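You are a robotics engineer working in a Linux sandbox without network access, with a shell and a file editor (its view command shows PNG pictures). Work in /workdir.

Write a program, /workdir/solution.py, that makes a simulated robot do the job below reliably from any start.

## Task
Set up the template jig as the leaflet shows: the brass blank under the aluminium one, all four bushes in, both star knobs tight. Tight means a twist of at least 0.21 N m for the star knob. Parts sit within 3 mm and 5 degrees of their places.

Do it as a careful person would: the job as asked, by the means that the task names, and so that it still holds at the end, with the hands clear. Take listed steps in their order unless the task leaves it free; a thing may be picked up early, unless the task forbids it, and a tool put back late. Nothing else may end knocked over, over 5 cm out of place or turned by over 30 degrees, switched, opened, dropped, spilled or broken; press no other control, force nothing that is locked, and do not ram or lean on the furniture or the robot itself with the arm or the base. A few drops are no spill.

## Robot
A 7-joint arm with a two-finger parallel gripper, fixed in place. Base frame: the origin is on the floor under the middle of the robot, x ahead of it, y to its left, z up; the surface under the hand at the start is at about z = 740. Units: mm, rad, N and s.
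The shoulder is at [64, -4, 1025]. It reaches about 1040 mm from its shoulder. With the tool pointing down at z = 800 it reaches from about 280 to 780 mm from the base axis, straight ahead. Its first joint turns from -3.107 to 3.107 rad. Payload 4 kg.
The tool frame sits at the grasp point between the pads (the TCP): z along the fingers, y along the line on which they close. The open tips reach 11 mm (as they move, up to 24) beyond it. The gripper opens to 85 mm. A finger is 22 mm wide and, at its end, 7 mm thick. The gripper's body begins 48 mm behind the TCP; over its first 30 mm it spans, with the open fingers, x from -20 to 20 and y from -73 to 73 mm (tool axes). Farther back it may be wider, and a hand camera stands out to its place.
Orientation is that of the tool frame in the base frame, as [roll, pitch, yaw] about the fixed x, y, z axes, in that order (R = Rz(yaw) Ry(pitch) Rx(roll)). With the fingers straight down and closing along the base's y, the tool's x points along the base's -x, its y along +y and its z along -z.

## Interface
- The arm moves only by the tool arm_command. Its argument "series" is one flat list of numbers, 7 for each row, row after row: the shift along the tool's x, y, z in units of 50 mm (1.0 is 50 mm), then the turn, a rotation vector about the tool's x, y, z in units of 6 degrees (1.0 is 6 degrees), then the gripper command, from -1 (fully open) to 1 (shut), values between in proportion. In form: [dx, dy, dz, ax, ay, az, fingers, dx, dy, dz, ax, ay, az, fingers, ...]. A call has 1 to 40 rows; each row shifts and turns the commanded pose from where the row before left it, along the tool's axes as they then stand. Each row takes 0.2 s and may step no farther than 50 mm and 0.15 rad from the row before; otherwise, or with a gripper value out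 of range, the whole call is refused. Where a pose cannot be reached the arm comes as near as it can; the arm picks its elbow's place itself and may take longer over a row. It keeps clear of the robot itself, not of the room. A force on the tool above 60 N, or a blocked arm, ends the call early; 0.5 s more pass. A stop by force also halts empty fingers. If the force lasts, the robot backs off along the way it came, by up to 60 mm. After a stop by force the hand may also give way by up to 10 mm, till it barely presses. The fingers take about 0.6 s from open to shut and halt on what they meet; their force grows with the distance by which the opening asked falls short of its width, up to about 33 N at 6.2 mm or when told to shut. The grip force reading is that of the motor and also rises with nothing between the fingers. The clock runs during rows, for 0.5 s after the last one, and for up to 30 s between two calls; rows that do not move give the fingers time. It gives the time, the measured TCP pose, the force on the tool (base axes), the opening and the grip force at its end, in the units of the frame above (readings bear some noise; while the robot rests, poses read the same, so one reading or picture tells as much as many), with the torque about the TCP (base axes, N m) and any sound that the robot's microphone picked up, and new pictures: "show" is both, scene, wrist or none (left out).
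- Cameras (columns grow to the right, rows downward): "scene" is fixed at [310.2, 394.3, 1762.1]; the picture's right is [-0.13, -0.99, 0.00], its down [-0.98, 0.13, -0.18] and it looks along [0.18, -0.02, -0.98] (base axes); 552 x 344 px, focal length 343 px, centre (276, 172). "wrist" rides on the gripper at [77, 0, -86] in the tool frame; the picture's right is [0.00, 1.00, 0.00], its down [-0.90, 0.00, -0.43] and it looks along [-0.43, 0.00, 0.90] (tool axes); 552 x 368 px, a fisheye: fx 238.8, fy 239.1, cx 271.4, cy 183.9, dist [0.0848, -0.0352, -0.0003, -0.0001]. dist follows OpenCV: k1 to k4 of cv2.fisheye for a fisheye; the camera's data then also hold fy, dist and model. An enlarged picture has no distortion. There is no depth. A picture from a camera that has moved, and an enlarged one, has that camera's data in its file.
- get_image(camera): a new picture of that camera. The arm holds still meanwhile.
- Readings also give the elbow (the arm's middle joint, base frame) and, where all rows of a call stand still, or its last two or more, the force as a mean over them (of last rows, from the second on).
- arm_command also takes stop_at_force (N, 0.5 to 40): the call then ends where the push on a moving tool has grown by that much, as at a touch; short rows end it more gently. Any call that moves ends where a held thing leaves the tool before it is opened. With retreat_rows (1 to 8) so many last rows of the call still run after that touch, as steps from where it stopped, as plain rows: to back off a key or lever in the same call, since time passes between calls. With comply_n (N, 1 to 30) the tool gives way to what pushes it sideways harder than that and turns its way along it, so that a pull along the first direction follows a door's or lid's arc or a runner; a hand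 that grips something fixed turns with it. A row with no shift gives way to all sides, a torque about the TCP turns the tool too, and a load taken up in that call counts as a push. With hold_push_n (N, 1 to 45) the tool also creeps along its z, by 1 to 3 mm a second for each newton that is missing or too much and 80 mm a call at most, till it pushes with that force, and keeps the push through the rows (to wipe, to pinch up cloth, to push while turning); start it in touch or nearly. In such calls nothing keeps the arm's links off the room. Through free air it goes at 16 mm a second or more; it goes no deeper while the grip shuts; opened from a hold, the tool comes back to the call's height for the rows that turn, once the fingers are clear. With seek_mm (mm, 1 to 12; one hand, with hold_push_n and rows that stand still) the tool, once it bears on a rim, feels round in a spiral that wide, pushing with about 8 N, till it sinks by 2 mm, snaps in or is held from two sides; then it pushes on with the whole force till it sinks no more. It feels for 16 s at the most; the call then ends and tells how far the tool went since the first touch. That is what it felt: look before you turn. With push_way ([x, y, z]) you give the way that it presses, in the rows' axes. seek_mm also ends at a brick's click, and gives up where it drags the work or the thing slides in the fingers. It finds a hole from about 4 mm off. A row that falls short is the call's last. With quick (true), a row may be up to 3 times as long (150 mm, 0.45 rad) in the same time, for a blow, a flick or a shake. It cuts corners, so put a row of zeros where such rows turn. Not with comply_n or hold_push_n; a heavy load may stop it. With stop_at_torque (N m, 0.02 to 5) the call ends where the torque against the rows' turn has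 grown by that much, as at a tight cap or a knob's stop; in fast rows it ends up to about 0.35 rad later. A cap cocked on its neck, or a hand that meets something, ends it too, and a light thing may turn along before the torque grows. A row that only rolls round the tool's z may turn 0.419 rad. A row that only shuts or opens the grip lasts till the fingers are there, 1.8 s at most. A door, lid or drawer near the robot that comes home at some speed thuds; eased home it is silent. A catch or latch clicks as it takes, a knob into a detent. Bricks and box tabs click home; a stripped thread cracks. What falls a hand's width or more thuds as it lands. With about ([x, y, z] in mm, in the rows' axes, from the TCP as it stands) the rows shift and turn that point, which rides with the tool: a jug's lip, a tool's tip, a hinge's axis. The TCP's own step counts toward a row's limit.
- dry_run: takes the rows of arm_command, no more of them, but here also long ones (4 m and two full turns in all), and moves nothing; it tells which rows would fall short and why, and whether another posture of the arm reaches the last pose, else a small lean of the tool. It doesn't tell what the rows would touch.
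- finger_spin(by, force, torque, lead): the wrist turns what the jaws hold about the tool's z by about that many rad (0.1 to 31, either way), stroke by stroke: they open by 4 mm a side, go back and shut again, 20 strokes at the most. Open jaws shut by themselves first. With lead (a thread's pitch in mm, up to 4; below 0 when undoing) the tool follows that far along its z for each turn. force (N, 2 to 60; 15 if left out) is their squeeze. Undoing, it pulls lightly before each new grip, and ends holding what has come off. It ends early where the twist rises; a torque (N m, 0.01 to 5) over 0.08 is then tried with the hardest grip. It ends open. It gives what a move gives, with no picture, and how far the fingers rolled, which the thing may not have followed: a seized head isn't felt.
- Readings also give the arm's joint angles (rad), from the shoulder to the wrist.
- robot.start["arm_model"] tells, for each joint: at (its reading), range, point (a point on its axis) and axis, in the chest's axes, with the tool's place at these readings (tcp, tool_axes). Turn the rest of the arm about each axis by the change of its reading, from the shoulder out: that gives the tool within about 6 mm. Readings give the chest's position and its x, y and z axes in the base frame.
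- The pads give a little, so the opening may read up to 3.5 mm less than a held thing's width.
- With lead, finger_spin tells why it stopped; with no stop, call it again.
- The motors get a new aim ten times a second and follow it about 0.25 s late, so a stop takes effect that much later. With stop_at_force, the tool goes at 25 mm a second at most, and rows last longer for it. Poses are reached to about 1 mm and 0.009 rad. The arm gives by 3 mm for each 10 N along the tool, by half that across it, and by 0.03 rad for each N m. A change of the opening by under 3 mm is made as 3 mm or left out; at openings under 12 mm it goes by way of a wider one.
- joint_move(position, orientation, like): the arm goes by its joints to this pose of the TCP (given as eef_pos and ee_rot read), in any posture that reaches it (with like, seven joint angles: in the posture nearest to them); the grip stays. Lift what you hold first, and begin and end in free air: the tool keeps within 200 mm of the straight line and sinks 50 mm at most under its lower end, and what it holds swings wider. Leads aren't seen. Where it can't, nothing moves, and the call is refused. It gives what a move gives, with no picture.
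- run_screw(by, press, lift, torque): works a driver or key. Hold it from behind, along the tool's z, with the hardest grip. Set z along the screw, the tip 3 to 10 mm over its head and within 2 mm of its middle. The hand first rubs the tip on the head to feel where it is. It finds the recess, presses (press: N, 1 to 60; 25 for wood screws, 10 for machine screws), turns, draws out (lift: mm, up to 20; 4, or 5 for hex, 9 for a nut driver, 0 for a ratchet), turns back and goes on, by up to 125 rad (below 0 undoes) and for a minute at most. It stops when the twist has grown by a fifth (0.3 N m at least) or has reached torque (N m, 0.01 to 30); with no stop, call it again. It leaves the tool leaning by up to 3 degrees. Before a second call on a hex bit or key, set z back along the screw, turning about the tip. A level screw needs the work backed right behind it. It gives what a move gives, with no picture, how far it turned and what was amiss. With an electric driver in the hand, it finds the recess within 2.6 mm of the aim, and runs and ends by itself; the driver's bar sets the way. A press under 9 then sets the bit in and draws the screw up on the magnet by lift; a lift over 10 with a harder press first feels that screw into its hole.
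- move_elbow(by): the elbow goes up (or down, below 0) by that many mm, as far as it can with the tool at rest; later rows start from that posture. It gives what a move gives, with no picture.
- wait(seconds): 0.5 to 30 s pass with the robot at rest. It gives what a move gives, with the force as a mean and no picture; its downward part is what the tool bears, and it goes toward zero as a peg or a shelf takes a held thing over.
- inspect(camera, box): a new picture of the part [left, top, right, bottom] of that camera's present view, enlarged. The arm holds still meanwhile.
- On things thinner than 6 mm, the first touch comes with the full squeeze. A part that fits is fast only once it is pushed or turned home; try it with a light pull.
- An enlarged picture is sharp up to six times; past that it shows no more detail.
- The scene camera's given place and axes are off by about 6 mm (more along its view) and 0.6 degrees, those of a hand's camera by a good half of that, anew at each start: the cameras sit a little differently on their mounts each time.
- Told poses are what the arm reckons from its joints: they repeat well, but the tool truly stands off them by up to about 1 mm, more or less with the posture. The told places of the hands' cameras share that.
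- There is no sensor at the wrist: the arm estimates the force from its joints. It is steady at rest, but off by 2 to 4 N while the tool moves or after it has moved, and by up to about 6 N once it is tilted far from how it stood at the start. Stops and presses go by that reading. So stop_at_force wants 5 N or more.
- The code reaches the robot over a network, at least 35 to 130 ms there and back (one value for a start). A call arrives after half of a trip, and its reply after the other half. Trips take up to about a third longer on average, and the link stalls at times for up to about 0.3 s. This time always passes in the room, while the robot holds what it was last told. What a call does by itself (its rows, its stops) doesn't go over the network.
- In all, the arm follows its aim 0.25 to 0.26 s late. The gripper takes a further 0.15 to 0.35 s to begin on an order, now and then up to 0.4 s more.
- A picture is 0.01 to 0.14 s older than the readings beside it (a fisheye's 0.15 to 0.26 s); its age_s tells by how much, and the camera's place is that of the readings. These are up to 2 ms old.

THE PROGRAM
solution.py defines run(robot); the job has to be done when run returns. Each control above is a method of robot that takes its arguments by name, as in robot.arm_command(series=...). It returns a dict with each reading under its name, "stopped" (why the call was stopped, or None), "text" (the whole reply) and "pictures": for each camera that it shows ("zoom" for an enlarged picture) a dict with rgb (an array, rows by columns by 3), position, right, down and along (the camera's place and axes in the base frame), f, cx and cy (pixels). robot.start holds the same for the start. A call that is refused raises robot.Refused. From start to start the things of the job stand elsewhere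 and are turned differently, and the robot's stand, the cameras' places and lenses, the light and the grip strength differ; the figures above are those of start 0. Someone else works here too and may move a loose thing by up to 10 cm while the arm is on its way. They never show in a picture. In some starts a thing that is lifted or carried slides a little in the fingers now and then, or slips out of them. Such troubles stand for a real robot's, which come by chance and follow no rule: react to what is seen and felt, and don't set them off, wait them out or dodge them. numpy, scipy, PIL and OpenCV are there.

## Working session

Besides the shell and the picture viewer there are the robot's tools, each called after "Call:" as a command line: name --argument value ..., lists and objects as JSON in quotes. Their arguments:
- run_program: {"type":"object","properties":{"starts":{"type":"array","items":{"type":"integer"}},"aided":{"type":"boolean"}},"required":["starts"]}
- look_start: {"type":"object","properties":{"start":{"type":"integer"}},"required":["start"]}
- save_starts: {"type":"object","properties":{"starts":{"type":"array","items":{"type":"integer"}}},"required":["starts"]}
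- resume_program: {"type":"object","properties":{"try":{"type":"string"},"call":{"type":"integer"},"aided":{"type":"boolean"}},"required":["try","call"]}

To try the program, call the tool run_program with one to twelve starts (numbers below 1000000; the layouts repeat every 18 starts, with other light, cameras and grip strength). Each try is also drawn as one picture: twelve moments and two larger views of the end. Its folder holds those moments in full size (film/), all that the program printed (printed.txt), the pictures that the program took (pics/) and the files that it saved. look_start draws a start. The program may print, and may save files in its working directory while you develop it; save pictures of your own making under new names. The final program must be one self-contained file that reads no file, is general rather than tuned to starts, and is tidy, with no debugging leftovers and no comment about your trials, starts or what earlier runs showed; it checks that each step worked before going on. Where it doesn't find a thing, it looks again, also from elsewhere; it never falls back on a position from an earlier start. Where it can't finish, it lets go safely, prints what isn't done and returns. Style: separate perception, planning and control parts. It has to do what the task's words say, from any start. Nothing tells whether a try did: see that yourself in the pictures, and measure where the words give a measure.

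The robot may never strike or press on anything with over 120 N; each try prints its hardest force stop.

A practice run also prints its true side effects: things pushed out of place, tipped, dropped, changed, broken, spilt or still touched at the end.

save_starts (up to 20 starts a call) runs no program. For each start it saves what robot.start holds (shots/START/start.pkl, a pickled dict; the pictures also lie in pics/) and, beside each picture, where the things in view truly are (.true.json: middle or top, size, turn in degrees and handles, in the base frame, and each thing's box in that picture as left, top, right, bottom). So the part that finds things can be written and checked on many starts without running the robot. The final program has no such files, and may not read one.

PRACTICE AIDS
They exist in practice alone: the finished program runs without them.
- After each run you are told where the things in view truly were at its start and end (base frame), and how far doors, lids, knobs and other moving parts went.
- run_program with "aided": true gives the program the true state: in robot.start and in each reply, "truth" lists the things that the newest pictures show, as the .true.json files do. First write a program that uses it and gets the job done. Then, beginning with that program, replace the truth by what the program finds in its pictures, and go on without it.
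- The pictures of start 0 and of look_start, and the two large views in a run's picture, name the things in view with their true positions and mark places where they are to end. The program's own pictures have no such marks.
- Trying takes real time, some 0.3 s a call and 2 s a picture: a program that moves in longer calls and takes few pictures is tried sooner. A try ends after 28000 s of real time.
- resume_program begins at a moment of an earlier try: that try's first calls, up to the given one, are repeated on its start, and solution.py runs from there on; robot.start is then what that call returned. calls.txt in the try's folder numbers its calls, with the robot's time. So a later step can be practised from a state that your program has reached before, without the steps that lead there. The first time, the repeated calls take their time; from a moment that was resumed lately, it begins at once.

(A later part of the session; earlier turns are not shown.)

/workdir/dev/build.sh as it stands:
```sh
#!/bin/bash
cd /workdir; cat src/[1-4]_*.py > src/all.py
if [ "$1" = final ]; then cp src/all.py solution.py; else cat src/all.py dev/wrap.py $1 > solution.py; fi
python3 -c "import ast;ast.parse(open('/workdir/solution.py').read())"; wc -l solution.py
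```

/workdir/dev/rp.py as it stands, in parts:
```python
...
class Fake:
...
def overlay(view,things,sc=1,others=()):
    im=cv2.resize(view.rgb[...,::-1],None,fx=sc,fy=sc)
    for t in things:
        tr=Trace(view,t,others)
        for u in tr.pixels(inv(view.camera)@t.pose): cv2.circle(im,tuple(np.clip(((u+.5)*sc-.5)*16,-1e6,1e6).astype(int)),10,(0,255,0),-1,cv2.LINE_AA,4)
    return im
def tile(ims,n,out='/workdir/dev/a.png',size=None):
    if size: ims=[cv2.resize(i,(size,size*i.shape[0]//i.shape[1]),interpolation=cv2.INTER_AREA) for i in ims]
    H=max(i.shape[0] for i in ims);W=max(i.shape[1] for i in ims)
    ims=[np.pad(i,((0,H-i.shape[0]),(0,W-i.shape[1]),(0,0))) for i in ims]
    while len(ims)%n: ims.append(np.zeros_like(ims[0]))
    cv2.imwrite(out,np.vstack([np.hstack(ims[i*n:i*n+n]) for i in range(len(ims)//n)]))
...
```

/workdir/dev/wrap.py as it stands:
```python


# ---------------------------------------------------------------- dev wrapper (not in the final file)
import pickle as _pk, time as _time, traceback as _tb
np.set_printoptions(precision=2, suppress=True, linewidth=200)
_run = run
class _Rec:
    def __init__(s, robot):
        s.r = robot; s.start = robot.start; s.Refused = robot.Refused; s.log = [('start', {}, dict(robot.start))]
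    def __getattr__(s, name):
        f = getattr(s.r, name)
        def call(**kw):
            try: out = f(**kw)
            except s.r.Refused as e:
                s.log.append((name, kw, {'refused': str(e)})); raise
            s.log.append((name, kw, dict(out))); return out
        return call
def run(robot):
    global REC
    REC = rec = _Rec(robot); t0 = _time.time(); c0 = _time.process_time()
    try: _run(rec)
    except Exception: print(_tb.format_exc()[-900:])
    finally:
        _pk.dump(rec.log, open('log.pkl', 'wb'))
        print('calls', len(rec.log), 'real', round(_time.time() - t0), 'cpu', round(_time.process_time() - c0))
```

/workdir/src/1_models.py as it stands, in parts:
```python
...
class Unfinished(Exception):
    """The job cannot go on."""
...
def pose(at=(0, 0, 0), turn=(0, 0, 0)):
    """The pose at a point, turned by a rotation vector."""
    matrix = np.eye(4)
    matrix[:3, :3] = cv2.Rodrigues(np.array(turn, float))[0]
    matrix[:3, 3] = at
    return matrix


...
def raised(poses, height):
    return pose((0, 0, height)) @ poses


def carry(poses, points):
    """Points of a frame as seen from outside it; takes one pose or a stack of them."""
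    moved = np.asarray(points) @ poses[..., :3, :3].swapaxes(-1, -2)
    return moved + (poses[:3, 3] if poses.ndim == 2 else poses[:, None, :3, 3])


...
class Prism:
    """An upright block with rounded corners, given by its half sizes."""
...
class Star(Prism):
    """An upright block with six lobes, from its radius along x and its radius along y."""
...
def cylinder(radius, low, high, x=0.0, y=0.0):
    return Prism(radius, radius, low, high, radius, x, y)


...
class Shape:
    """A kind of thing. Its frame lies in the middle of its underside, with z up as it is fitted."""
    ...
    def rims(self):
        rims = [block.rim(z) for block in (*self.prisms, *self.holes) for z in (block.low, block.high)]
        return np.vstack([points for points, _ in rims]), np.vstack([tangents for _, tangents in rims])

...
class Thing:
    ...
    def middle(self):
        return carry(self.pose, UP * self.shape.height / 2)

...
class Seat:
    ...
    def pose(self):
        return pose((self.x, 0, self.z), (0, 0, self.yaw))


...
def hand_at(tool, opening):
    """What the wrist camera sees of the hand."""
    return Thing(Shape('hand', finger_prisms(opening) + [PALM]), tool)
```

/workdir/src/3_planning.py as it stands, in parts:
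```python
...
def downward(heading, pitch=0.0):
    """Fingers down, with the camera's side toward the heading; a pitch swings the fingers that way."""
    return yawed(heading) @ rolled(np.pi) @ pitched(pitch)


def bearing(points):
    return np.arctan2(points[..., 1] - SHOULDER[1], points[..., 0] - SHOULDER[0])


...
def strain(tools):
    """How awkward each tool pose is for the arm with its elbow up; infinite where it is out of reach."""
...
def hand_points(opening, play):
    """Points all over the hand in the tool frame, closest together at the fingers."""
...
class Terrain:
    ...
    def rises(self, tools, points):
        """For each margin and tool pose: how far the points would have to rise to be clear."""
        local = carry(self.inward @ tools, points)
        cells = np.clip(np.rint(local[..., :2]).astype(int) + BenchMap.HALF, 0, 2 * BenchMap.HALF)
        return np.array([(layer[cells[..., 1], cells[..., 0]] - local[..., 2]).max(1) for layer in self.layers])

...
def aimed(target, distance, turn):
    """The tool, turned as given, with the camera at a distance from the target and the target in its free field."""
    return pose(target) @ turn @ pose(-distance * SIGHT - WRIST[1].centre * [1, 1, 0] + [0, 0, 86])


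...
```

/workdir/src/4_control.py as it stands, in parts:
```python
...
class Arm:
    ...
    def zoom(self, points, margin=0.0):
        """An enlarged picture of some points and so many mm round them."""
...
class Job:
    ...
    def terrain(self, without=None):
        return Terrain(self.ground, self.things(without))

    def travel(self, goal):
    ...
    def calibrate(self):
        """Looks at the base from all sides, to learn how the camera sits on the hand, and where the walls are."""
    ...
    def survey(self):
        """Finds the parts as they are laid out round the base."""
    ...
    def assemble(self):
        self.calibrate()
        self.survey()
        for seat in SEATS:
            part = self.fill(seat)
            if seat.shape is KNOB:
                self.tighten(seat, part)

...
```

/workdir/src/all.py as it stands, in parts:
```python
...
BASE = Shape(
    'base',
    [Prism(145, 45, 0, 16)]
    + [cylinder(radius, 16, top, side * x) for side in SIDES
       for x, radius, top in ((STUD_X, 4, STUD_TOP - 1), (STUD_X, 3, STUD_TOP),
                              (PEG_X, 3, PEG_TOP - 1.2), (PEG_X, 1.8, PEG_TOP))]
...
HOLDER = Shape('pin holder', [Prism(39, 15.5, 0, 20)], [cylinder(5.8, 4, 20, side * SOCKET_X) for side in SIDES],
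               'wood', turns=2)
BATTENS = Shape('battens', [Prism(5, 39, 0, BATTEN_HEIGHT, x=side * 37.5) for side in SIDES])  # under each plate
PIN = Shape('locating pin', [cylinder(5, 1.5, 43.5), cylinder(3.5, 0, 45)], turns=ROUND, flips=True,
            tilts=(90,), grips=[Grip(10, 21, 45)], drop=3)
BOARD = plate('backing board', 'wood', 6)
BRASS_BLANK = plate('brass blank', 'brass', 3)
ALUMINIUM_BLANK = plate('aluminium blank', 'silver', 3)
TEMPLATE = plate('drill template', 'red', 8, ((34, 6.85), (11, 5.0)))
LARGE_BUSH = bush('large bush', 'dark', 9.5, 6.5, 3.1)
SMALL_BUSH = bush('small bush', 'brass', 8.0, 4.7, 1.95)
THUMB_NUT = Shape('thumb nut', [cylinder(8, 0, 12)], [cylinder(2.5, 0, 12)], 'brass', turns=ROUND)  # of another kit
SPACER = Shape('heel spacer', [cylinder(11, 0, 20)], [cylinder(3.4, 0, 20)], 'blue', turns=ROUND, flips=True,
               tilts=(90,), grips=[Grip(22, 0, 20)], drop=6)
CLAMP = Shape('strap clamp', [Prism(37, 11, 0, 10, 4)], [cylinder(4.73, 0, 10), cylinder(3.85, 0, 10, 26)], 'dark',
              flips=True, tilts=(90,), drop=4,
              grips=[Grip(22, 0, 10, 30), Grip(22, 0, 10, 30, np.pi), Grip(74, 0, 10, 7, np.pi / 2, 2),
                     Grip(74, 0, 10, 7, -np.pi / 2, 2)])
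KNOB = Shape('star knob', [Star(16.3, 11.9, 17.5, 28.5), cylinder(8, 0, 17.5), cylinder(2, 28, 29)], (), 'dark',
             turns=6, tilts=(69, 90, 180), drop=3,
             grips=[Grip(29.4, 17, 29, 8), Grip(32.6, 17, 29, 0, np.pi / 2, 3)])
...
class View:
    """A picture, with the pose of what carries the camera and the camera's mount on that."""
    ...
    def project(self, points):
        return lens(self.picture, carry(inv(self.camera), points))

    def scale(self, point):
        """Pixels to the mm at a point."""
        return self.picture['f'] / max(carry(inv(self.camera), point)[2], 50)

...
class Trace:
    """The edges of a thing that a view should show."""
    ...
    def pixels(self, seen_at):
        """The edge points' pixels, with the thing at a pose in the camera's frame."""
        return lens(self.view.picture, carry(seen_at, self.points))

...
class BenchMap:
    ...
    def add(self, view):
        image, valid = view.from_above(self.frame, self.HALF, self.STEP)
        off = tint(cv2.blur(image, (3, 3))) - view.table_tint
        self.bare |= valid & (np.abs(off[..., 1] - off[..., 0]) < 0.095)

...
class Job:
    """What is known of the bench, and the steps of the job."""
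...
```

```bash
cd /workdir; cat runs/016_start0/printed.txt | cut -c1-170 | sed -n 3,75p
```

```text
#37 pick locating pin at [540.94 477.51 766.51] cost 0.3 lean 0.1/0.0 play 6.0 short 0.0 op 10.0 seat
  #39 hand score 0.75 off [-0.09  0.39  0.1 ] [ 0.4  0.1 -0. ]
  #39 guide [0. 0. 0.]
  #46 settled [-0.36 -0.15 -0.32]
  #47 down [ -0.06  -0.35 -14.72] of 15.7 F [-0.9, -0.5, 2.4] 
  #51 back score 0.84 off [-0.19 -0.37 -1.13] [ 0.2 -0.2  0. ]
#57 pick locating pin at [541.13 521.77 766.45] cost 1.1 lean 0.0/0.0 play 6.0 short 0.0 op 10.0 seat
  #59 hand score 0.68 off [-0.83  0.12  0.65] [0.1 0.3 0. ]
  #59 guide [-0.02 -0.37 -0.01]
  #66 settled [-0.31  0.04 -0.06]
  #67 down [ 0.19 -0.06 -5.06] of 15.9 F [-1.6, -1.2, 1.7] stopped in row 4: the for
  #70 hand score 0.70 off [-0.15  0.01  0.22] [-0.1  0.1  0. ]
  #70 guide [-0.24 -0.1   0.06]
  #77 settled [ 0.03 -0.73  0.34]
  #78 down [ -0.07  -0.43 -15.66] of 16.3 F [-0.8, -1.3, 2.9] 
  #82 back score 0.85 off [ 0.17 -0.32 -0.95] [ 0.3 -0.2 -0.1]
#89 pick backing board at [658.29 190.19 754.78] cost 2.2 lean 0.1/0.0 play 6.0 short 3.2 op 55.9 seat
  #91 hand score 0.75 off [0.08 0.15 2.65] [-0.  -0.1 -0.4]
  #91 guide [0. 0. 0.]
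  #92 settled [-0.11 -0.01  0.  ]
  #93 down [ -0.01   0.29 -36.  ] of 38.0 F [0.5, 0.3, 6.3] 
  #97 back score 0.77 off [0.03 0.34 0.56] [ 0.1 -0.1  0.2]
#103 pick brass blank at [486.2    4.79 752.97] cost 2.2 lean 0.2/0.0 play 6.0 short 4.7 op 55.9 seat
  #105 hand score 0.87 off [-0.15  0.17 -0.72] [ 0.  -0.1  0. ]
  #105 guide [0. 0. 0.]
  #112 settled [-0.16 -0.73 -0.25]
  #113 down [ -0.26  -0.73 -27.55] of 31.8 F [-0.1, 1.0, 0.7] stopped in row 12: the fo
  #117 back score 0.85 off [-0.35 -0.76 -0.48] [-0.4  0.5  0. ]
Trying again: the aluminium blank is no longer where it was.
  #125 confirm [658.61   5.26 759.41] 0.59 tilt 5.8 -> (array([657.97,   4.99, 753.35]), 0.94, np.float64(0.2))
  #137 confirm [ 492.36 -162.79  753.05] 0.59 tilt 0.2 -> (array([ 491.77, -169.59,  752.75]), 0.47, np.float64(0.2))
#144 pick aluminium blank at [ 492.13 -170.13  753.12] cost 2.6 lean 0.2/0.0 play 6.0 short 4.7 op 55.9 seat
  #146 hand score 0.54 off [-0.16  0.2   0.03] [-0.   0.5  0.1]
  #146 guide [0. 0. 0.]
  #153 settled [0.3  0.39 1.12]
  #154 down [-0.7  -0.61  0.82] of 30.1 F [-3.7, -2.4, 0.9] stopped in row 3: the for
  #157 hand score 0.50 off [-5.56  0.02 -2.91] [ 0.2 -5.4  0. ]
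  #157 guide [0. 0. 0.]
  #164 settled [0.46 0.49 0.93]
  #165 down [0.56 0.89 1.13] of 29.9 F [-0.7, 0.3, 2.4] stopped in row 3: the for
  #169 hand score 0.62 off [5.4  0.02 0.65] [ 0.1 -5.  -0. ]
  #169 guide [0. 0. 0.]
  #176 settled [0.3  0.56 1.25]
  #177 down [0.8  0.66 1.25] of 30.2 F [0.1, -0.5, 1.5] stopped in row 3: the for
  #181 hand score 0.57 off [-0.23  0.04  0.06] [-0.  -4.9 -0. ]
  #181 guide [ 0.08  0.2  -0.06]
  #188 settled [-0.54  0.69  1.06]
  #189 down [-0.14  0.89  0.66] of 30.1 F [-0.6, 0.4, 0.9] stopped in row 3: the for
Trying again: the aluminium blank does not go down.
  #193 hand score 0.60 off [-0.08  0.    0.83] [-0.  -1.6 -0. ]
  #193 guide [0. 0. 0.]
  #195 down [  -8.34 -431.21  -39.44] of 5.0 F [1.9, 1.7, 5.2] 
#203 pick aluminium blank at [658.21   4.92 753.12] cost 2.2 lean 0.1/0.0 play 6.0 short 4.7 op 55.9 seat
  #205 hand score 0.83 off [-0.15  0.22 -0.39] [-0.1 -0.1 -0. ]
  #205 guide [0. 0. 0.]
  #207 settled [-0.18 -0.12 -0.02]
  #208 down [ -0.08   0.28 -24.32] of 29.0 F [-0.2, -1.1, 2.5] stopped in row 11: the fo
  #212 back score 0.88 off [-0.06  0.02 -0.1 ] [-0.4  0.1  0.1]
#221 pick drill template at [572.27   4.63 755.72] cost 2.1 lean 0.1/0.0 play 6.0 short 3.7 op 55.9 seat
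  #223 hand score 0.73 off [ 0.34  0.17 -0.51] [-0.1  0.1  0.1]
  #223 guide [0. 0. 0.]
  #230 settled [-0.31 -0.26 -0.6 ]
  #231 down [ -0.81   0.64 -21.3 ] of 25.4 F [-1.9, -0.1, 2.8] stopped in row 10: the fo
  #235 back score 0.77 off [-0.73  0.48  0.3 ] [ 0.1 -0.  -0.1]
#241 pick small bush at [576.29 163.62 748.05] cost 0.8 lean 0.1/0.0 play 6.0 short 2.7 op 15.9 seat
  #243 hand score 0.68 off [-1.38  0.23  1.18] [ 0.2 -1.3  0. ]
  #243 guide [-0.6  -0.17  0.23]
  #244 settled [-0.08  0.01 -0.13]
  #245 down [ 0.22  0.51 -5.33] of 12.4 F [-0.7, -0.7, 2.1] stopped in row 5: the for
  #248 hand score 0.70 off [-0.47  0.17  0.41] [ 0.  -0.6  0. ]
  #248 guide [-0.29 -0.09  0.18]
  #255 settled [-0.6   0.56 -0.61]
  #256 down [ 0.2   0.06 -5.81] of 11.9 F [-0.8, -0.4, 2.4] stopped in row 5: the for
```

```bash
cd /workdir; cat > dev/tp5.py <<'E'
exec(open('/workdir/dev/rp.py').read())
FAKE=Fake(sys.argv[1]); job=Job(FAKE)
REF=[]
_r=refine
def refine(views,thing,*a,**k):
    o=_r(views,thing,*a,**k); REF.append((FAKE.i,views,thing,o,a,k)); return o
try: job.assemble()
except (End,Unfinished) as e: print(e)
pickle.dump((REF,job.arm.mount,job.base),open('/tmp/ref_'+sys.argv[1]+'.pkl','wb'))
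E
for r in 016_start14 016_start0; do python3 dev/tp5.py $r & done; wait; python3 dev/tp5.py 016_start4
```

```text
Trying again: the aluminium blank is no longer where it was.
Trying again: the aluminium blank does not go down.
the small bush lies where the hand cannot take it
Trying again: the aluminium blank is no longer where it was.
no aluminium blank is to be found
Trying again: the locating pin slipped out of the fingers.
the small bush lies where the hand cannot take it
```

```bash
cd /workdir; cat > dev/tp6.py <<'E'
exec(open('/workdir/dev/rp.py').read())
REF,mount,base=pickle.load(open('/tmp/ref_016_start0.pkl','rb'))
ims=[]
for i,v,t,o,a,k in REF:
    if t.shape.name.startswith('alum') and 118<i<140 and o.score>0.3 or (t.shape.name.startswith('alum') and 118<i<121):
        print(i,t.middle,round(t.score,2),o.middle,round(o.score,2)); 
        if i in (119,120,137): ims+= [overlay(x,[o]) for x in v]
tile(ims[:4],2,size=640)
E
python3 dev/tp6.py
```

```text
119 [658.21  83.16 753.19] 0.48 [658.19  79.91 753.29] 0.31
121 [600.21   3.16 741.13] 0.53 [600.83   3.36 742.88] 0.55
121 [658.21   5.16 751.09] 1.26 [658.31   4.93 751.17] 0.85
121 [658.21   5.16 756.32] 1.23 [658.05   4.94 753.26] 0.93
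121 [658.21   7.16 763.13] 1.01 [658.61   5.26 759.41] 0.59
121 [576.21 111.16 763.13] 0.59 [575.88 110.63 760.39] 0.31
125 [658.61   5.26 759.41] 0.59 [657.97   4.99 753.35] 0.94
127 [793.07 162.31 741.13] 0.58 [793.46 164.03 735.93] 0.43
127 [793.07 122.31 741.13] 0.53 [792.27 123.33 740.27] 0.36
127 [793.07 242.31 741.13] 0.46 [797.12 244.03 729.08] 0.4
127 [657.07  20.31 751.09] 0.46 [659.32  21.43 757.57] 0.45
127 [791.07 160.31 751.09] 0.46 [792.26 161.04 750.22] 0.39
127 [791.07 238.31 751.09] 0.42 [791.37 240.57 751.32] 0.44
127 [659.07  22.31 756.32] 0.43 [657.95  21.68 752.93] 0.5
127 [659.07  70.31 756.32] 0.41 [657.99  70.13 753.69] 0.39
127 [789.07 156.31 763.13] 0.46 [788.64 157.46 763.89] 0.41
127 [577.07 112.31 763.13] 0.45 [578.98 112.17 765.58] 0.32
127 [787.07 238.31 763.13] 0.41 [789.93 240.45 756.66] 0.43
127 [659.07  24.31 763.13] 0.4 [658.01  19.91 753.82] 0.49
129 [657.23   4.31 753.07] 1.3 [657.71   4.99 752.8 ] 0.63
129 [659.23   4.31 761.19] 1.22 [657.95   5.09 753.47] 0.91
131 [575.07 108.16 751.09] 0.55 [574.66 110.76 751.52] 0.41
131 [573.07 112.16 763.13] 0.54 [572.23 111.78 762.88] 0.41
131 [573.07 216.16 763.13] 0.46 [573.39 217.61 761.79] 0.41
133 [ 491.23 -163.84  741.13] 0.56 [ 492.36 -162.79  753.05] 0.59
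133 [ 491.23 -115.84  741.13] 0.52 [ 492.5  -114.73  738.71] 0.39
133 [ 493.23 -113.84  753.07] 0.52 [ 492.36 -114.82  754.8 ] 0.44
133 [ 493.23 -105.84  761.19] 0.59 [ 492.2  -105.51  763.66] 0.36
137 [ 492.36 -162.79  753.05] 0.59 [ 492.13 -170.13  753.12] 0.47
139 [ 492.13 -170.13  753.12] 0.47 [ 492.13 -170.13  753.12] 0.54
```

View /workdir/dev/a.png

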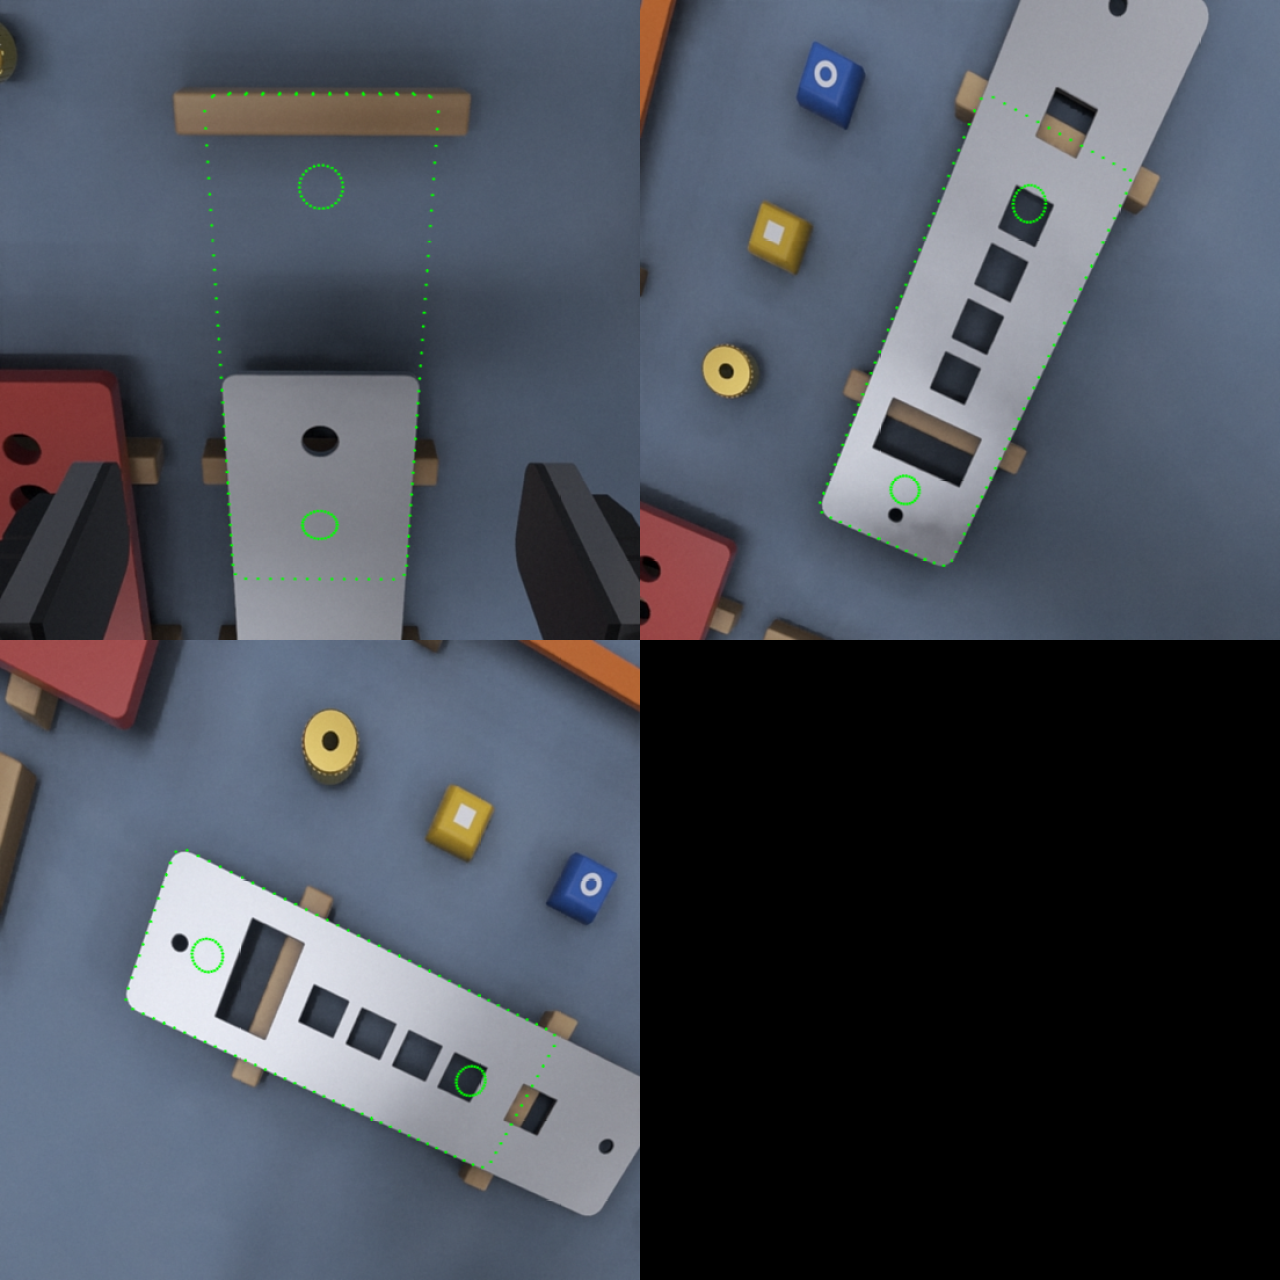

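```bash
cd /workdir; cat > dev/tp6.py <<'E'
exec(open('/workdir/dev/rp.py').read())
REF,mount,base=pickle.load(open('/tmp/ref_016_start0.pkl','rb'))
def crop(v,t,things,sz=420,m=1.5):
    c=v.project(t.middle[None])[0]; h=v.scale(t.middle)*max(t.shape.radius,t.shape.height/2)*m; sc=sz/2/h
    im=cv2.warpAffine(v.rgb[...,::-1],np.array([[sc,0,sz/2-c[0]*sc],[0,sc,sz/2-c[1]*sc]]),(sz,sz),flags=cv2.INTER_CUBIC)
    im=(255*(im/255.)**0.7).astype(np.uint8)
    for t,col in things:
        for u in Trace(v,t).pixels(inv(v.camera)@t.pose): cv2.circle(im,tuple(np.clip(((u-c)*sc+sz/2)*16,-1e6,1e6).astype(int)),14,col,-1,cv2.LINE_AA,4)
    return im
ims=[]
for i,v,t,o,a,k in REF:
    if (t.shape is SMALL_BUSH and i>230 or t.shape is PIN and i<60) and o.score>0.4 and len(ims)<9:
        print(i,t.shape.name,t.middle,round(t.score,2),o.middle,round(o.score,2)); ims.append(crop(v[0],o,[(o,(0,255,0))]))
tile(ims,3)
E
python3 dev/tp6.py
```

```text
Traceback (most recent call last):
  File "/workdir/dev/tp6.py", line 14, in <module>
    tile(ims,3)
    ~~~~^^^^^^^
  File "<string>", line 35, in tile
ValueError: max() iterable argument is empty
```

View /workdir/dev/a.png

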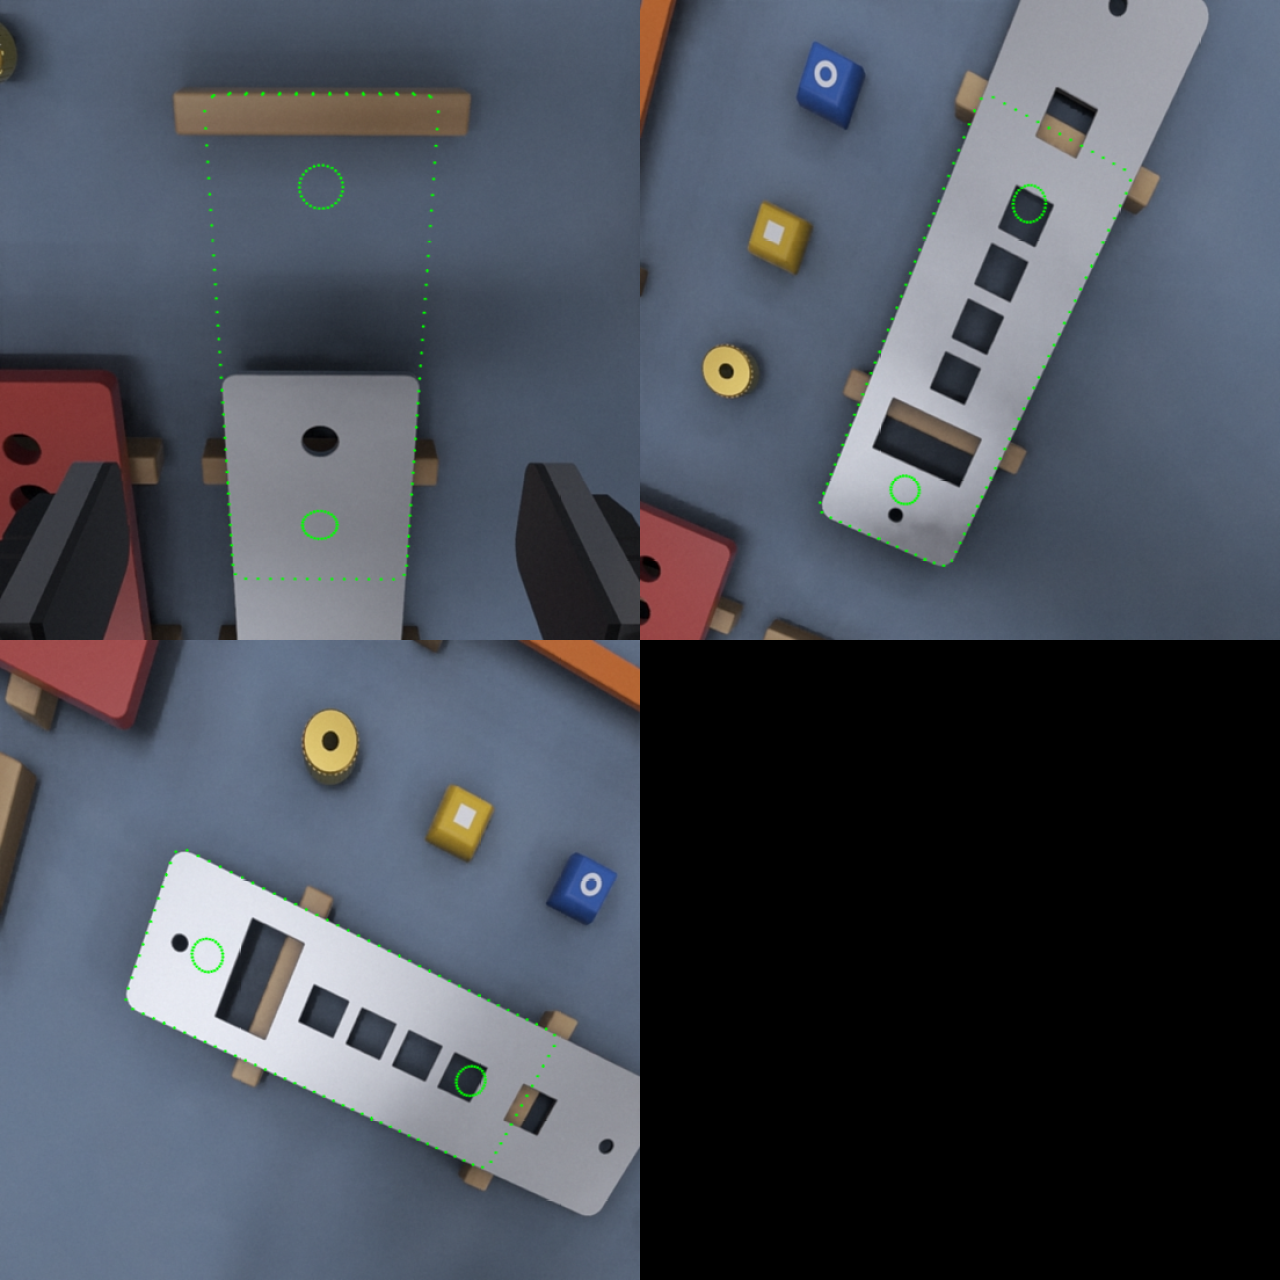

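```bash
cd /workdir; cat > dev/exp7.py <<'E'
def _asm(self):
    self.calibrate(); self.survey(); arm=self.arm; out=[]; done=set()
    for part in self.loose+self.fixtures:
        if part.shape.radius>60 or part.shape is BATTENS: continue
        key=part.shape.name if part.shape is not SMALL_BUSH else (part.middle[1]>-100)
        if key in done: continue
        done.add(key); views=[]
        for turn,pitch in ((0,0.0),(1.3,-0.3),(-1.3,-0.3),(0,-0.55)):
            tool=aimed(part.middle,165,downward(bearing(part.middle)+turn,pitch))
            tool=pose(part.middle)@downward(bearing(part.middle)+turn,pitch)@pose((-25,0,-70))
            if not np.isfinite(strain(tool[None])[0]): continue
            tool=raised(tool,max(0,self.terrain().rises(tool[None],hand_points(85.,0))[-1,0]+12))
            if tool[2,3]>1000: continue
            self.travel(tool); views.append(arm.zoom(carry(part.pose,part.shape.rims[0]),8))
        out.append((part.shape.name,part.pose,[(v.picture,v.carrier,v.mount) for v in views]))
    _pk.dump(out,open('views.pkl','wb'))
    raise Unfinished('x')
Job.assemble=_asm
Job.undone=lambda s:[]
E
dev/build.sh dev/exp7.py
```

```text
1531 solution.py
```

Call:
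run_program --starts '[0]'

```text
start 0: the program ran to its end; ended at 153 s after 63 calls; force stops 0; side effects: none; picture: runs/019_start0/film.png
truly, at the start (base frame, mm): locating pin middle [541.0, 522.0, 766.0], turned -90.0 degrees; locating pin middle [541.0, 478.0, 766.0], turned -90.0 degrees; brown backing board middle [658.0, 190.0, 755.0], turned -90.0 degrees; brass blank middle [486.0, 5.0, 753.0], turned -90.0 degrees; long aluminium blank middle [658.0, 5.0, 753.0], turned -90.0 degrees; red drill template middle [572.0, 5.0, 756.0], turned -90.0 degrees; large drill bush middle [587.0, 370.0, 749.0], turned 58.0 degrees; small drill bush middle [576.0, 164.0, 749.0], turned -75.0 degrees; small drill bush middle [381.0, 234.0, 749.0], turned -55.0 degrees; large drill bush middle [463.0, 453.0, 749.0], turned -131.0 degrees; blue heel spacer middle [513.0, 561.0, 750.0], turned -80.0 degrees; strap clamp middle [305.0, 448.0, 745.0], turned 88.0 degrees; blue heel spacer middle [418.0, 529.0, 750.0], turned 122.0 degrees; strap clamp middle [641.0, 273.0, 745.0], turned 98.0 degrees; star knob middle [646.0, 403.0, 754.0], turned -127.0 degrees; star knob middle [334.0, 301.0, 754.0], turned -38.0 degrees
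truly, at the end (base frame, mm): locating pin middle [541.0, 522.0, 766.0], turned -90.0 degrees; locating pin middle [541.0, 478.0, 766.0], turned -90.0 degrees; brown backing board middle [658.0, 190.0, 755.0], turned -90.0 degrees; brass blank middle [486.0, 5.0, 753.0], turned -90.0 degrees; long aluminium blank middle [658.0, 5.0, 753.0], turned -90.0 degrees; red drill template middle [572.0, 5.0, 756.0], turned -90.0 degrees; large drill bush middle [587.0, 370.0, 749.0], turned 58.0 degrees; small drill bush middle [576.0, 164.0, 749.0], turned -75.0 degrees; small drill bush middle [388.0, 178.0, 749.0], turned -46.0 degrees; large drill bush middle [463.0, 453.0, 749.0], turned -131.0 degrees; blue heel spacer middle [513.0, 561.0, 750.0], turned -80.0 degrees; strap clamp middle [305.0, 448.0, 745.0], turned 88.0 degrees; blue heel spacer middle [418.0, 529.0, 750.0], turned 122.0 degrees; strap clamp middle [641.0, 273.0, 745.0], turned 98.0 degrees; star knob middle [646.0, 403.0, 754.0], turned -127.0 degrees; star knob middle [334.0, 301.0, 754.0], turned -38.0 degrees
Stopping: x.
The jig is set up and both knobs are tight.
calls 64 real 121 cpu 25
```

```bash
cd /workdir; cat >> dev/rp.py <<'E'
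def crop(v,t,things,sz=400,m=1.4,others=()):
    c=v.project(t.middle[None])[0]; h=v.scale(t.middle)*max(t.shape.radius,t.shape.height/2)*m; sc=sz/2/h
    im=cv2.warpAffine(v.rgb[...,::-1],np.array([[sc,0,sz/2-c[0]*sc],[0,sc,sz/2-c[1]*sc]]),(sz,sz),flags=cv2.INTER_CUBIC)
    im=(255*(im/255.)**0.6).astype(np.uint8)
    for t,col in things:
        for u in Trace(v,t,others).pixels(inv(v.camera)@t.pose): cv2.circle(im,tuple(np.clip(((u-c)*sc+sz/2)*16,-1e6,1e6).astype(int)),14,col,-1,cv2.LINE_AA,4)
    return im
SHAPES={s.name:s for s in (PIN,HOLDER,LARGE_BUSH,SMALL_BUSH,SPACER,CLAMP,KNOB,THUMB_NUT,BOARD,BRASS_BLANK,ALUMINIUM_BLANK,TEMPLATE,BASE)}
E
cat > dev/tp7.py <<'E'
exec(open('/workdir/dev/rp.py').read())
D=pickle.load(open('/workdir/runs/019_start0/views.pkl','rb'))
ims=[]
for name,P,vs in D:
    vs=[View(p,c,m,[hand_at(c,85)]) for p,c,m in vs]
    t=Thing(SHAPES[name],P); t.pose[2,3]=740+4*(name=='locating pin')
    if not vs: print(name,'none'); continue
    o=refine(vs,t,[3,3,0.01,0.001,0.001,0.1],4); f=refine(vs,o,[3,3,3,0.001,0.001,0.1],0)
    print(name,len(vs),o.middle,round(o.score,2),'free',f.middle-o.middle,round(f.score,2),'single',[ (refine([v],o,[2,2,2,.02,.02,.05]).middle-o.middle).round(1).tolist() for v in vs])
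    if name in sys.argv[1:] and o.score>0.3: ims+=[crop(v,o,[(o,(0,255,0))]) for v in (vs[0],vs[1%len(vs)],vs[-1])]
if ims: tile(ims,3)
E
python3 dev/tp7.py "small bush" "large bush" "locating pin"
```

```text
heel spacer none
large bush 3 [586.86 369.64 748.99] 0.68 free [-0.17  0.06 -0.55] 0.7 single [[-0.6, -0.5, -2.6], [0.4, -1.1, -2.2], [-1.4, 1.1, -2.1]]
strap clamp 3 [304.79 447.76 745.02] 0.7 free [0.02 0.06 0.4 ] 0.74 single [[-0.3, -0.1, 0.0], [0.5, -0.0, -0.6], [-0.4, -0.2, 0.0]]
small bush 3 [576.62 163.93 748.99] 0.7 free [-0.06  0.01 -0.32] 0.72 single [[-0.4, -0.1, -1.1], [0.3, -1.1, -2.0], [-1.1, 1.3, -2.0]]
small bush 3 [ 570.67 -130.24  749.  ] 0.3 free [-0.5  -0.04 -2.76] 0.39 single [[2.5, -0.7, 7.2], [-2.3, -2.8, -7.5], [-0.5, 2.1, -4.3]]
star knob 1 [646.17 402.91 754.5 ] 0.6 free [0.19 0.11 0.65] 0.61 single [[0.2, 0.0, 0.5]]
locating pin 1 [541.19 521.67 766.5 ] 0.79 free [-0.18 -0.2  -0.67] 0.79 single [[-0.6, -0.7, -0.3]]
pin holder 1 [541.8  501.15 750.  ] 0.58 free [-0.1  -0.01 -0.32] 0.59 single [[-0.1, -0.0, -0.1]]
```

View /workdir/dev/a.png

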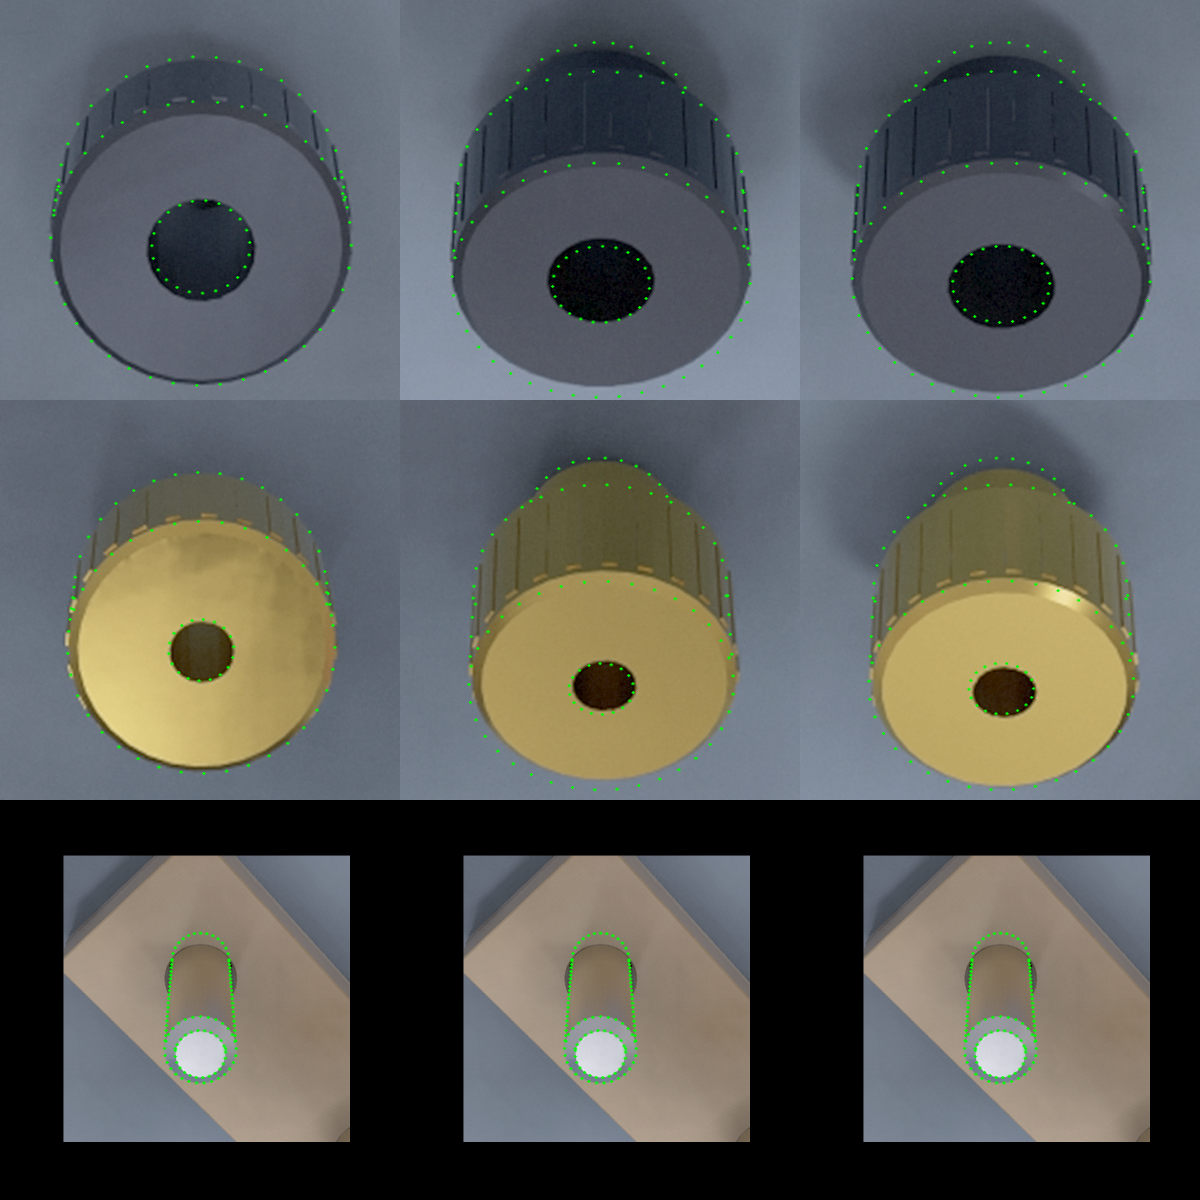

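```bash
cd /workdir; cat > dev/tp8.py <<'E'
exec(open('/workdir/dev/rp.py').read())
D=pickle.load(open('/workdir/runs/019_start0/views.pkl','rb'))
def get(name,k=0):
    n,P,vs=[d for d in D if d[0]==name][k]; P=P.copy(); P[2,3]=740+4*(name=='locating pin')-0.3
    return P,[View(p,c,m,[hand_at(c,85)]) for p,c,m in vs]
def fit(make,x,P,vs,label):
    x=np.array(x,float)
    def sc(x):
        t=Thing(make(*x),P); return np.mean([refine([v],t,[3,3,0.01,0.001,0.001,0.1],0,passes=(0.7,0.4,0.2,0.1)).score for v in vs])
    P=refine(vs,Thing(make(*x),P),[3,3,0.01,0.001,0.001,0.1],8).pose
    best=sc(x); b0=best
    for step in (0.4,0.2,0.1):
        for it in range(2):
            for i in range(len(x)):
                for s in (1,-1):
                    while True:
                        y=x.copy(); y[i]+=s*step; v=sc(y)
                        if v>best+1e-4: best,x=v,y
                        else: break
    o=refine(vs,Thing(make(*x),P),[3,3,0.01,0.001,0.001,0.1],2)
    print(label,x,round(b0,2),round(best,2),[ (refine([v],o,[2,2,2,.02,.02,.05]).middle-o.middle).round(1).tolist() for v in vs])
    return o
def mb(head,top,c,shank,foot,bore,low):
    return Shape('b',[cylinder(head,low,18-c),cylinder(top,18-c,18),cylinder(shank,foot,low)],[cylinder(bore,0,18)])
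if __name__=='__main__':
  ims=[]
  for label,make,x,(P,vs) in (('L',mb,[9.5,8.9,.6,6.5,1,3.3,8],get('large bush')),('S',mb,[8,7.4,.6,4.7,1,2,8],get('small bush',0)),
   ('nut',lambda r,h,b,c:Shape('n',[cylinder(r,0,h-c),cylinder(r-c,h-c,h)],[cylinder(b,0,h)]),[8,12,2.5,.5],get('small bush',1)),
   ('clamp',lambda l,w,c,h1,h2,x,t:Shape('c',[Prism(l,w,0,t,c)],[cylinder(h1,0,t),cylinder(h2,0,t,x)]),[37,11,4,4.73,3.85,26,10],get('strap clamp')),
   ('pin',lambda r,c,t:Shape('p',[cylinder(r,c,45-c),cylinder(t,0,45)]),[5,1.5,3.5],get('locating pin')),
   ('knob',lambda a,b,lo,hi,r,tip:Shape('k',[Star(a,b,lo,hi),cylinder(r,0,lo),cylinder(tip,28,29)]),[16.3,11.9,17.5,28.5,8,2],get('star knob'))):
    o=fit(make,x,P,vs,label)
    if label in('nut','clamp','knob'): ims+=[crop(v,o,[(o,(0,255,0))],m=1.2) for v in vs[:2]]
  tile(ims,3)
E
time python3 dev/tp8.py
```

```text
L [9.5 8.9 0.6 6.5 1.2 3.4 7.9] 0.82 0.83 [[-0.1, -0.2, -0.0], [0.2, -0.0, -0.2], [-0.1, 0.2, 0.1]]
S [8.  7.4 0.6 4.7 0.7 1.9 7.8] 0.8 0.81 [[0.4, 0.1, 1.9], [0.3, 0.6, 0.7], [-0.5, 0.4, -0.3]]
nut [ 8.9 13.5  2.8  0.5] 0.41 0.81 [[-0.2, 0.1, 0.2], [0.4, -0.1, 0.2], [-0.1, -0.1, 0.3]]
clamp [37.1  11.    2.9   4.73  3.65 26.1   9.9 ] 0.8 0.84 [[-0.2, -0.0, 0.2], [0.6, 0.1, -0.2], [-0.5, -0.1, 0.0]]
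pin [5.  1.6 3.4] 0.79 0.8 [[-0.4, -0.4, 0.8]]
knob [16.3 12.3 18.9 28.8  7.2  0. ] 0.59 0.82 [[-0.0, -0.0, 0.2]]
real	0m13.125s
user	0m13.218s
sys	0m0.116s
```

View /workdir/dev/a.png

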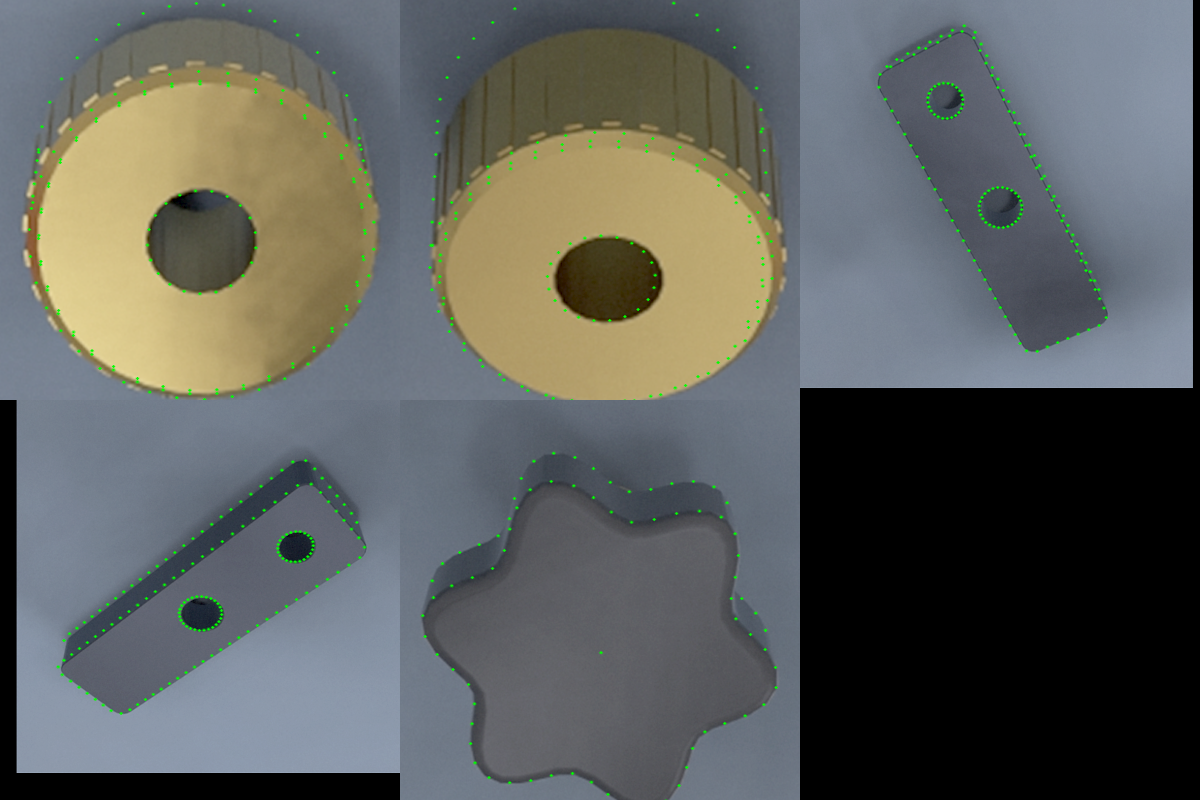

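```bash
cd /workdir; cat runs/016_start4/printed.txt | cut -c1-170 | sed -n 3,32p; python3 - <<'E'
import pickle
L=pickle.load(open('/workdir/runs/016_start4/log.pkl','rb'))
for i,(n,k,o) in enumerate(L):
    if o.get('stopped') and 'force' not in o['stopped']: print(i,n,o['t'],o['eef_pos'],o['opening'],o['stopped'],{a:b for a,b in o.items() if a in('sound','sounds')})
print(L[-1][2]['text'][:900])
E
```

```text
#43 pick locating pin at [541.1  478.12 766.87] cost 0.3 lean 0.0/0.0 play 6.0 short 0.0 op 10.1 seat
  #45 hand score 0.63 off [-0.61 -0.27  0.91] [-0.   0.4 -0. ]
  #45 guide [0. 0. 0.]
  #52 settled [-0.3   0.01  0.6 ]
  #53 down [-0.2   0.01 -5.1 ] of 16.6 F [0.7, -0.8, 0.4] stopped in row 5: the for
  #56 hand score 0.62 off [-0.45 -0.    0.6 ] [-0.2  0.3  0. ]
  #56 guide [0. 0. 0.]
  #63 settled [-0.07  0.57 -0.19]
  #64 down [ 0.03  0.37 -5.19] of 15.8 F [1.0, 1.2, 3.4] stopped in row 4: the for
  #69 back score 0.81 off [-0.04 -0.18 -0.58] [ 0.2 -0.5 -0. ]
#78 pick locating pin at [540.94 522.25 766.75] cost 1.1 lean 0.1/0.0 play 6.0 short 0.0 op 10.1 seat
Trying again: the locating pin slipped out of the fingers.
  #85 confirm [510.82 314.47 766.35] 0.63 tilt 2.5 -> (array([509.44, 314.17, 772.49]), 0.54, np.float64(2.7))
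#91 pick locating pin at [509.09 313.99 772.62] cost 0.4 lean 2.7/0.0 play 6.0 short 0.0 op 9.7 seat
  #93 hand score 0.69 off [-3.95  0.15  0.83] [ 1.  -7.4  0. ]
  #93 guide [-0.31  0.08  0.06]
  #97 settled [-0.06 -0.17  0.08]
  #98 down [ -0.06  -0.27 -16.32] of 16.1 F [-1.4, -3.0, 3.3] 
  #102 back score 0.81 off [ 0.45 -0.01 -1.1 ] [ 0.5 -0.7  0. ]
#114 pick backing board at [657.99 190.23 754.94] cost 2.2 lean 0.1/0.0 play 6.0 short 3.2 op 56.2 seat
  #116 hand score 0.71 off [-0.14 -0.16 -0.47] [-0.  -0.3  0.1]
  #116 guide [0. 0. 0.]
  #123 settled [ 0.46 -0.17  0.75]
  #124 down [  0.06   0.33 -33.95] of 38.7 F [0.5, -0.3, 2.1] stopped in row 14: the fo
  #128 back score 0.74 off [0.22 0.55 0.48] [-0.1 -0.2 -0. ]
#134 pick brass blank at [486.36   5.28 753.42] cost 2.2 lean 0.2/0.0 play 6.0 short 4.7 op 56.2 seat
  #136 hand score 0.85 off [-0.19 -0.11 -0.2 ] [-0.1 -0.1  0. ]
  #136 guide [0. 0. 0.]
  #143 settled [-0.34  0.02  0.05]
  #144 down [ -0.04   0.52 -28.35] of 32.0 F [-0.5, 0.6, -1.5] stopped in row 12: the fo
65 arm_command 136.5 [501.5, 207.8, 791.1] 10.1 stopped in row 3: it sank and bears again, or is held from two sides; the commanded pose is now the measured one {}
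79 arm_command 159.4 [496.6, 309.1, 819.5] 0.0 stopped in row 14: the held thing left the tool; the commanded pose is now the measured one {}
t: 381.1
eef_pos: [500.8, 250.5, 959.2]
ee_rot: [-3.136, -0.019, 0.791]
force: [1.2, 0.6, -2.6]
ft_torque: [-0.1, 0.24, -0.1]
opening: 51.5
grasp_force: 0.1
joint angles: [0.311, 0.552, -0.323, 1.428, 0.173, 1.173, 0.138]
elbow: [269.9, 62.1, 1384.0]
joints allow a turn about the tool's z of: [4.189, -3.665]
chest position: [-0.0, 0.1, 1024.9]
chest axes: [[1.0, 0.0, 0.0], [0.0, 1.0, 0.0], [0.0, 0.0, 1.0]]
```

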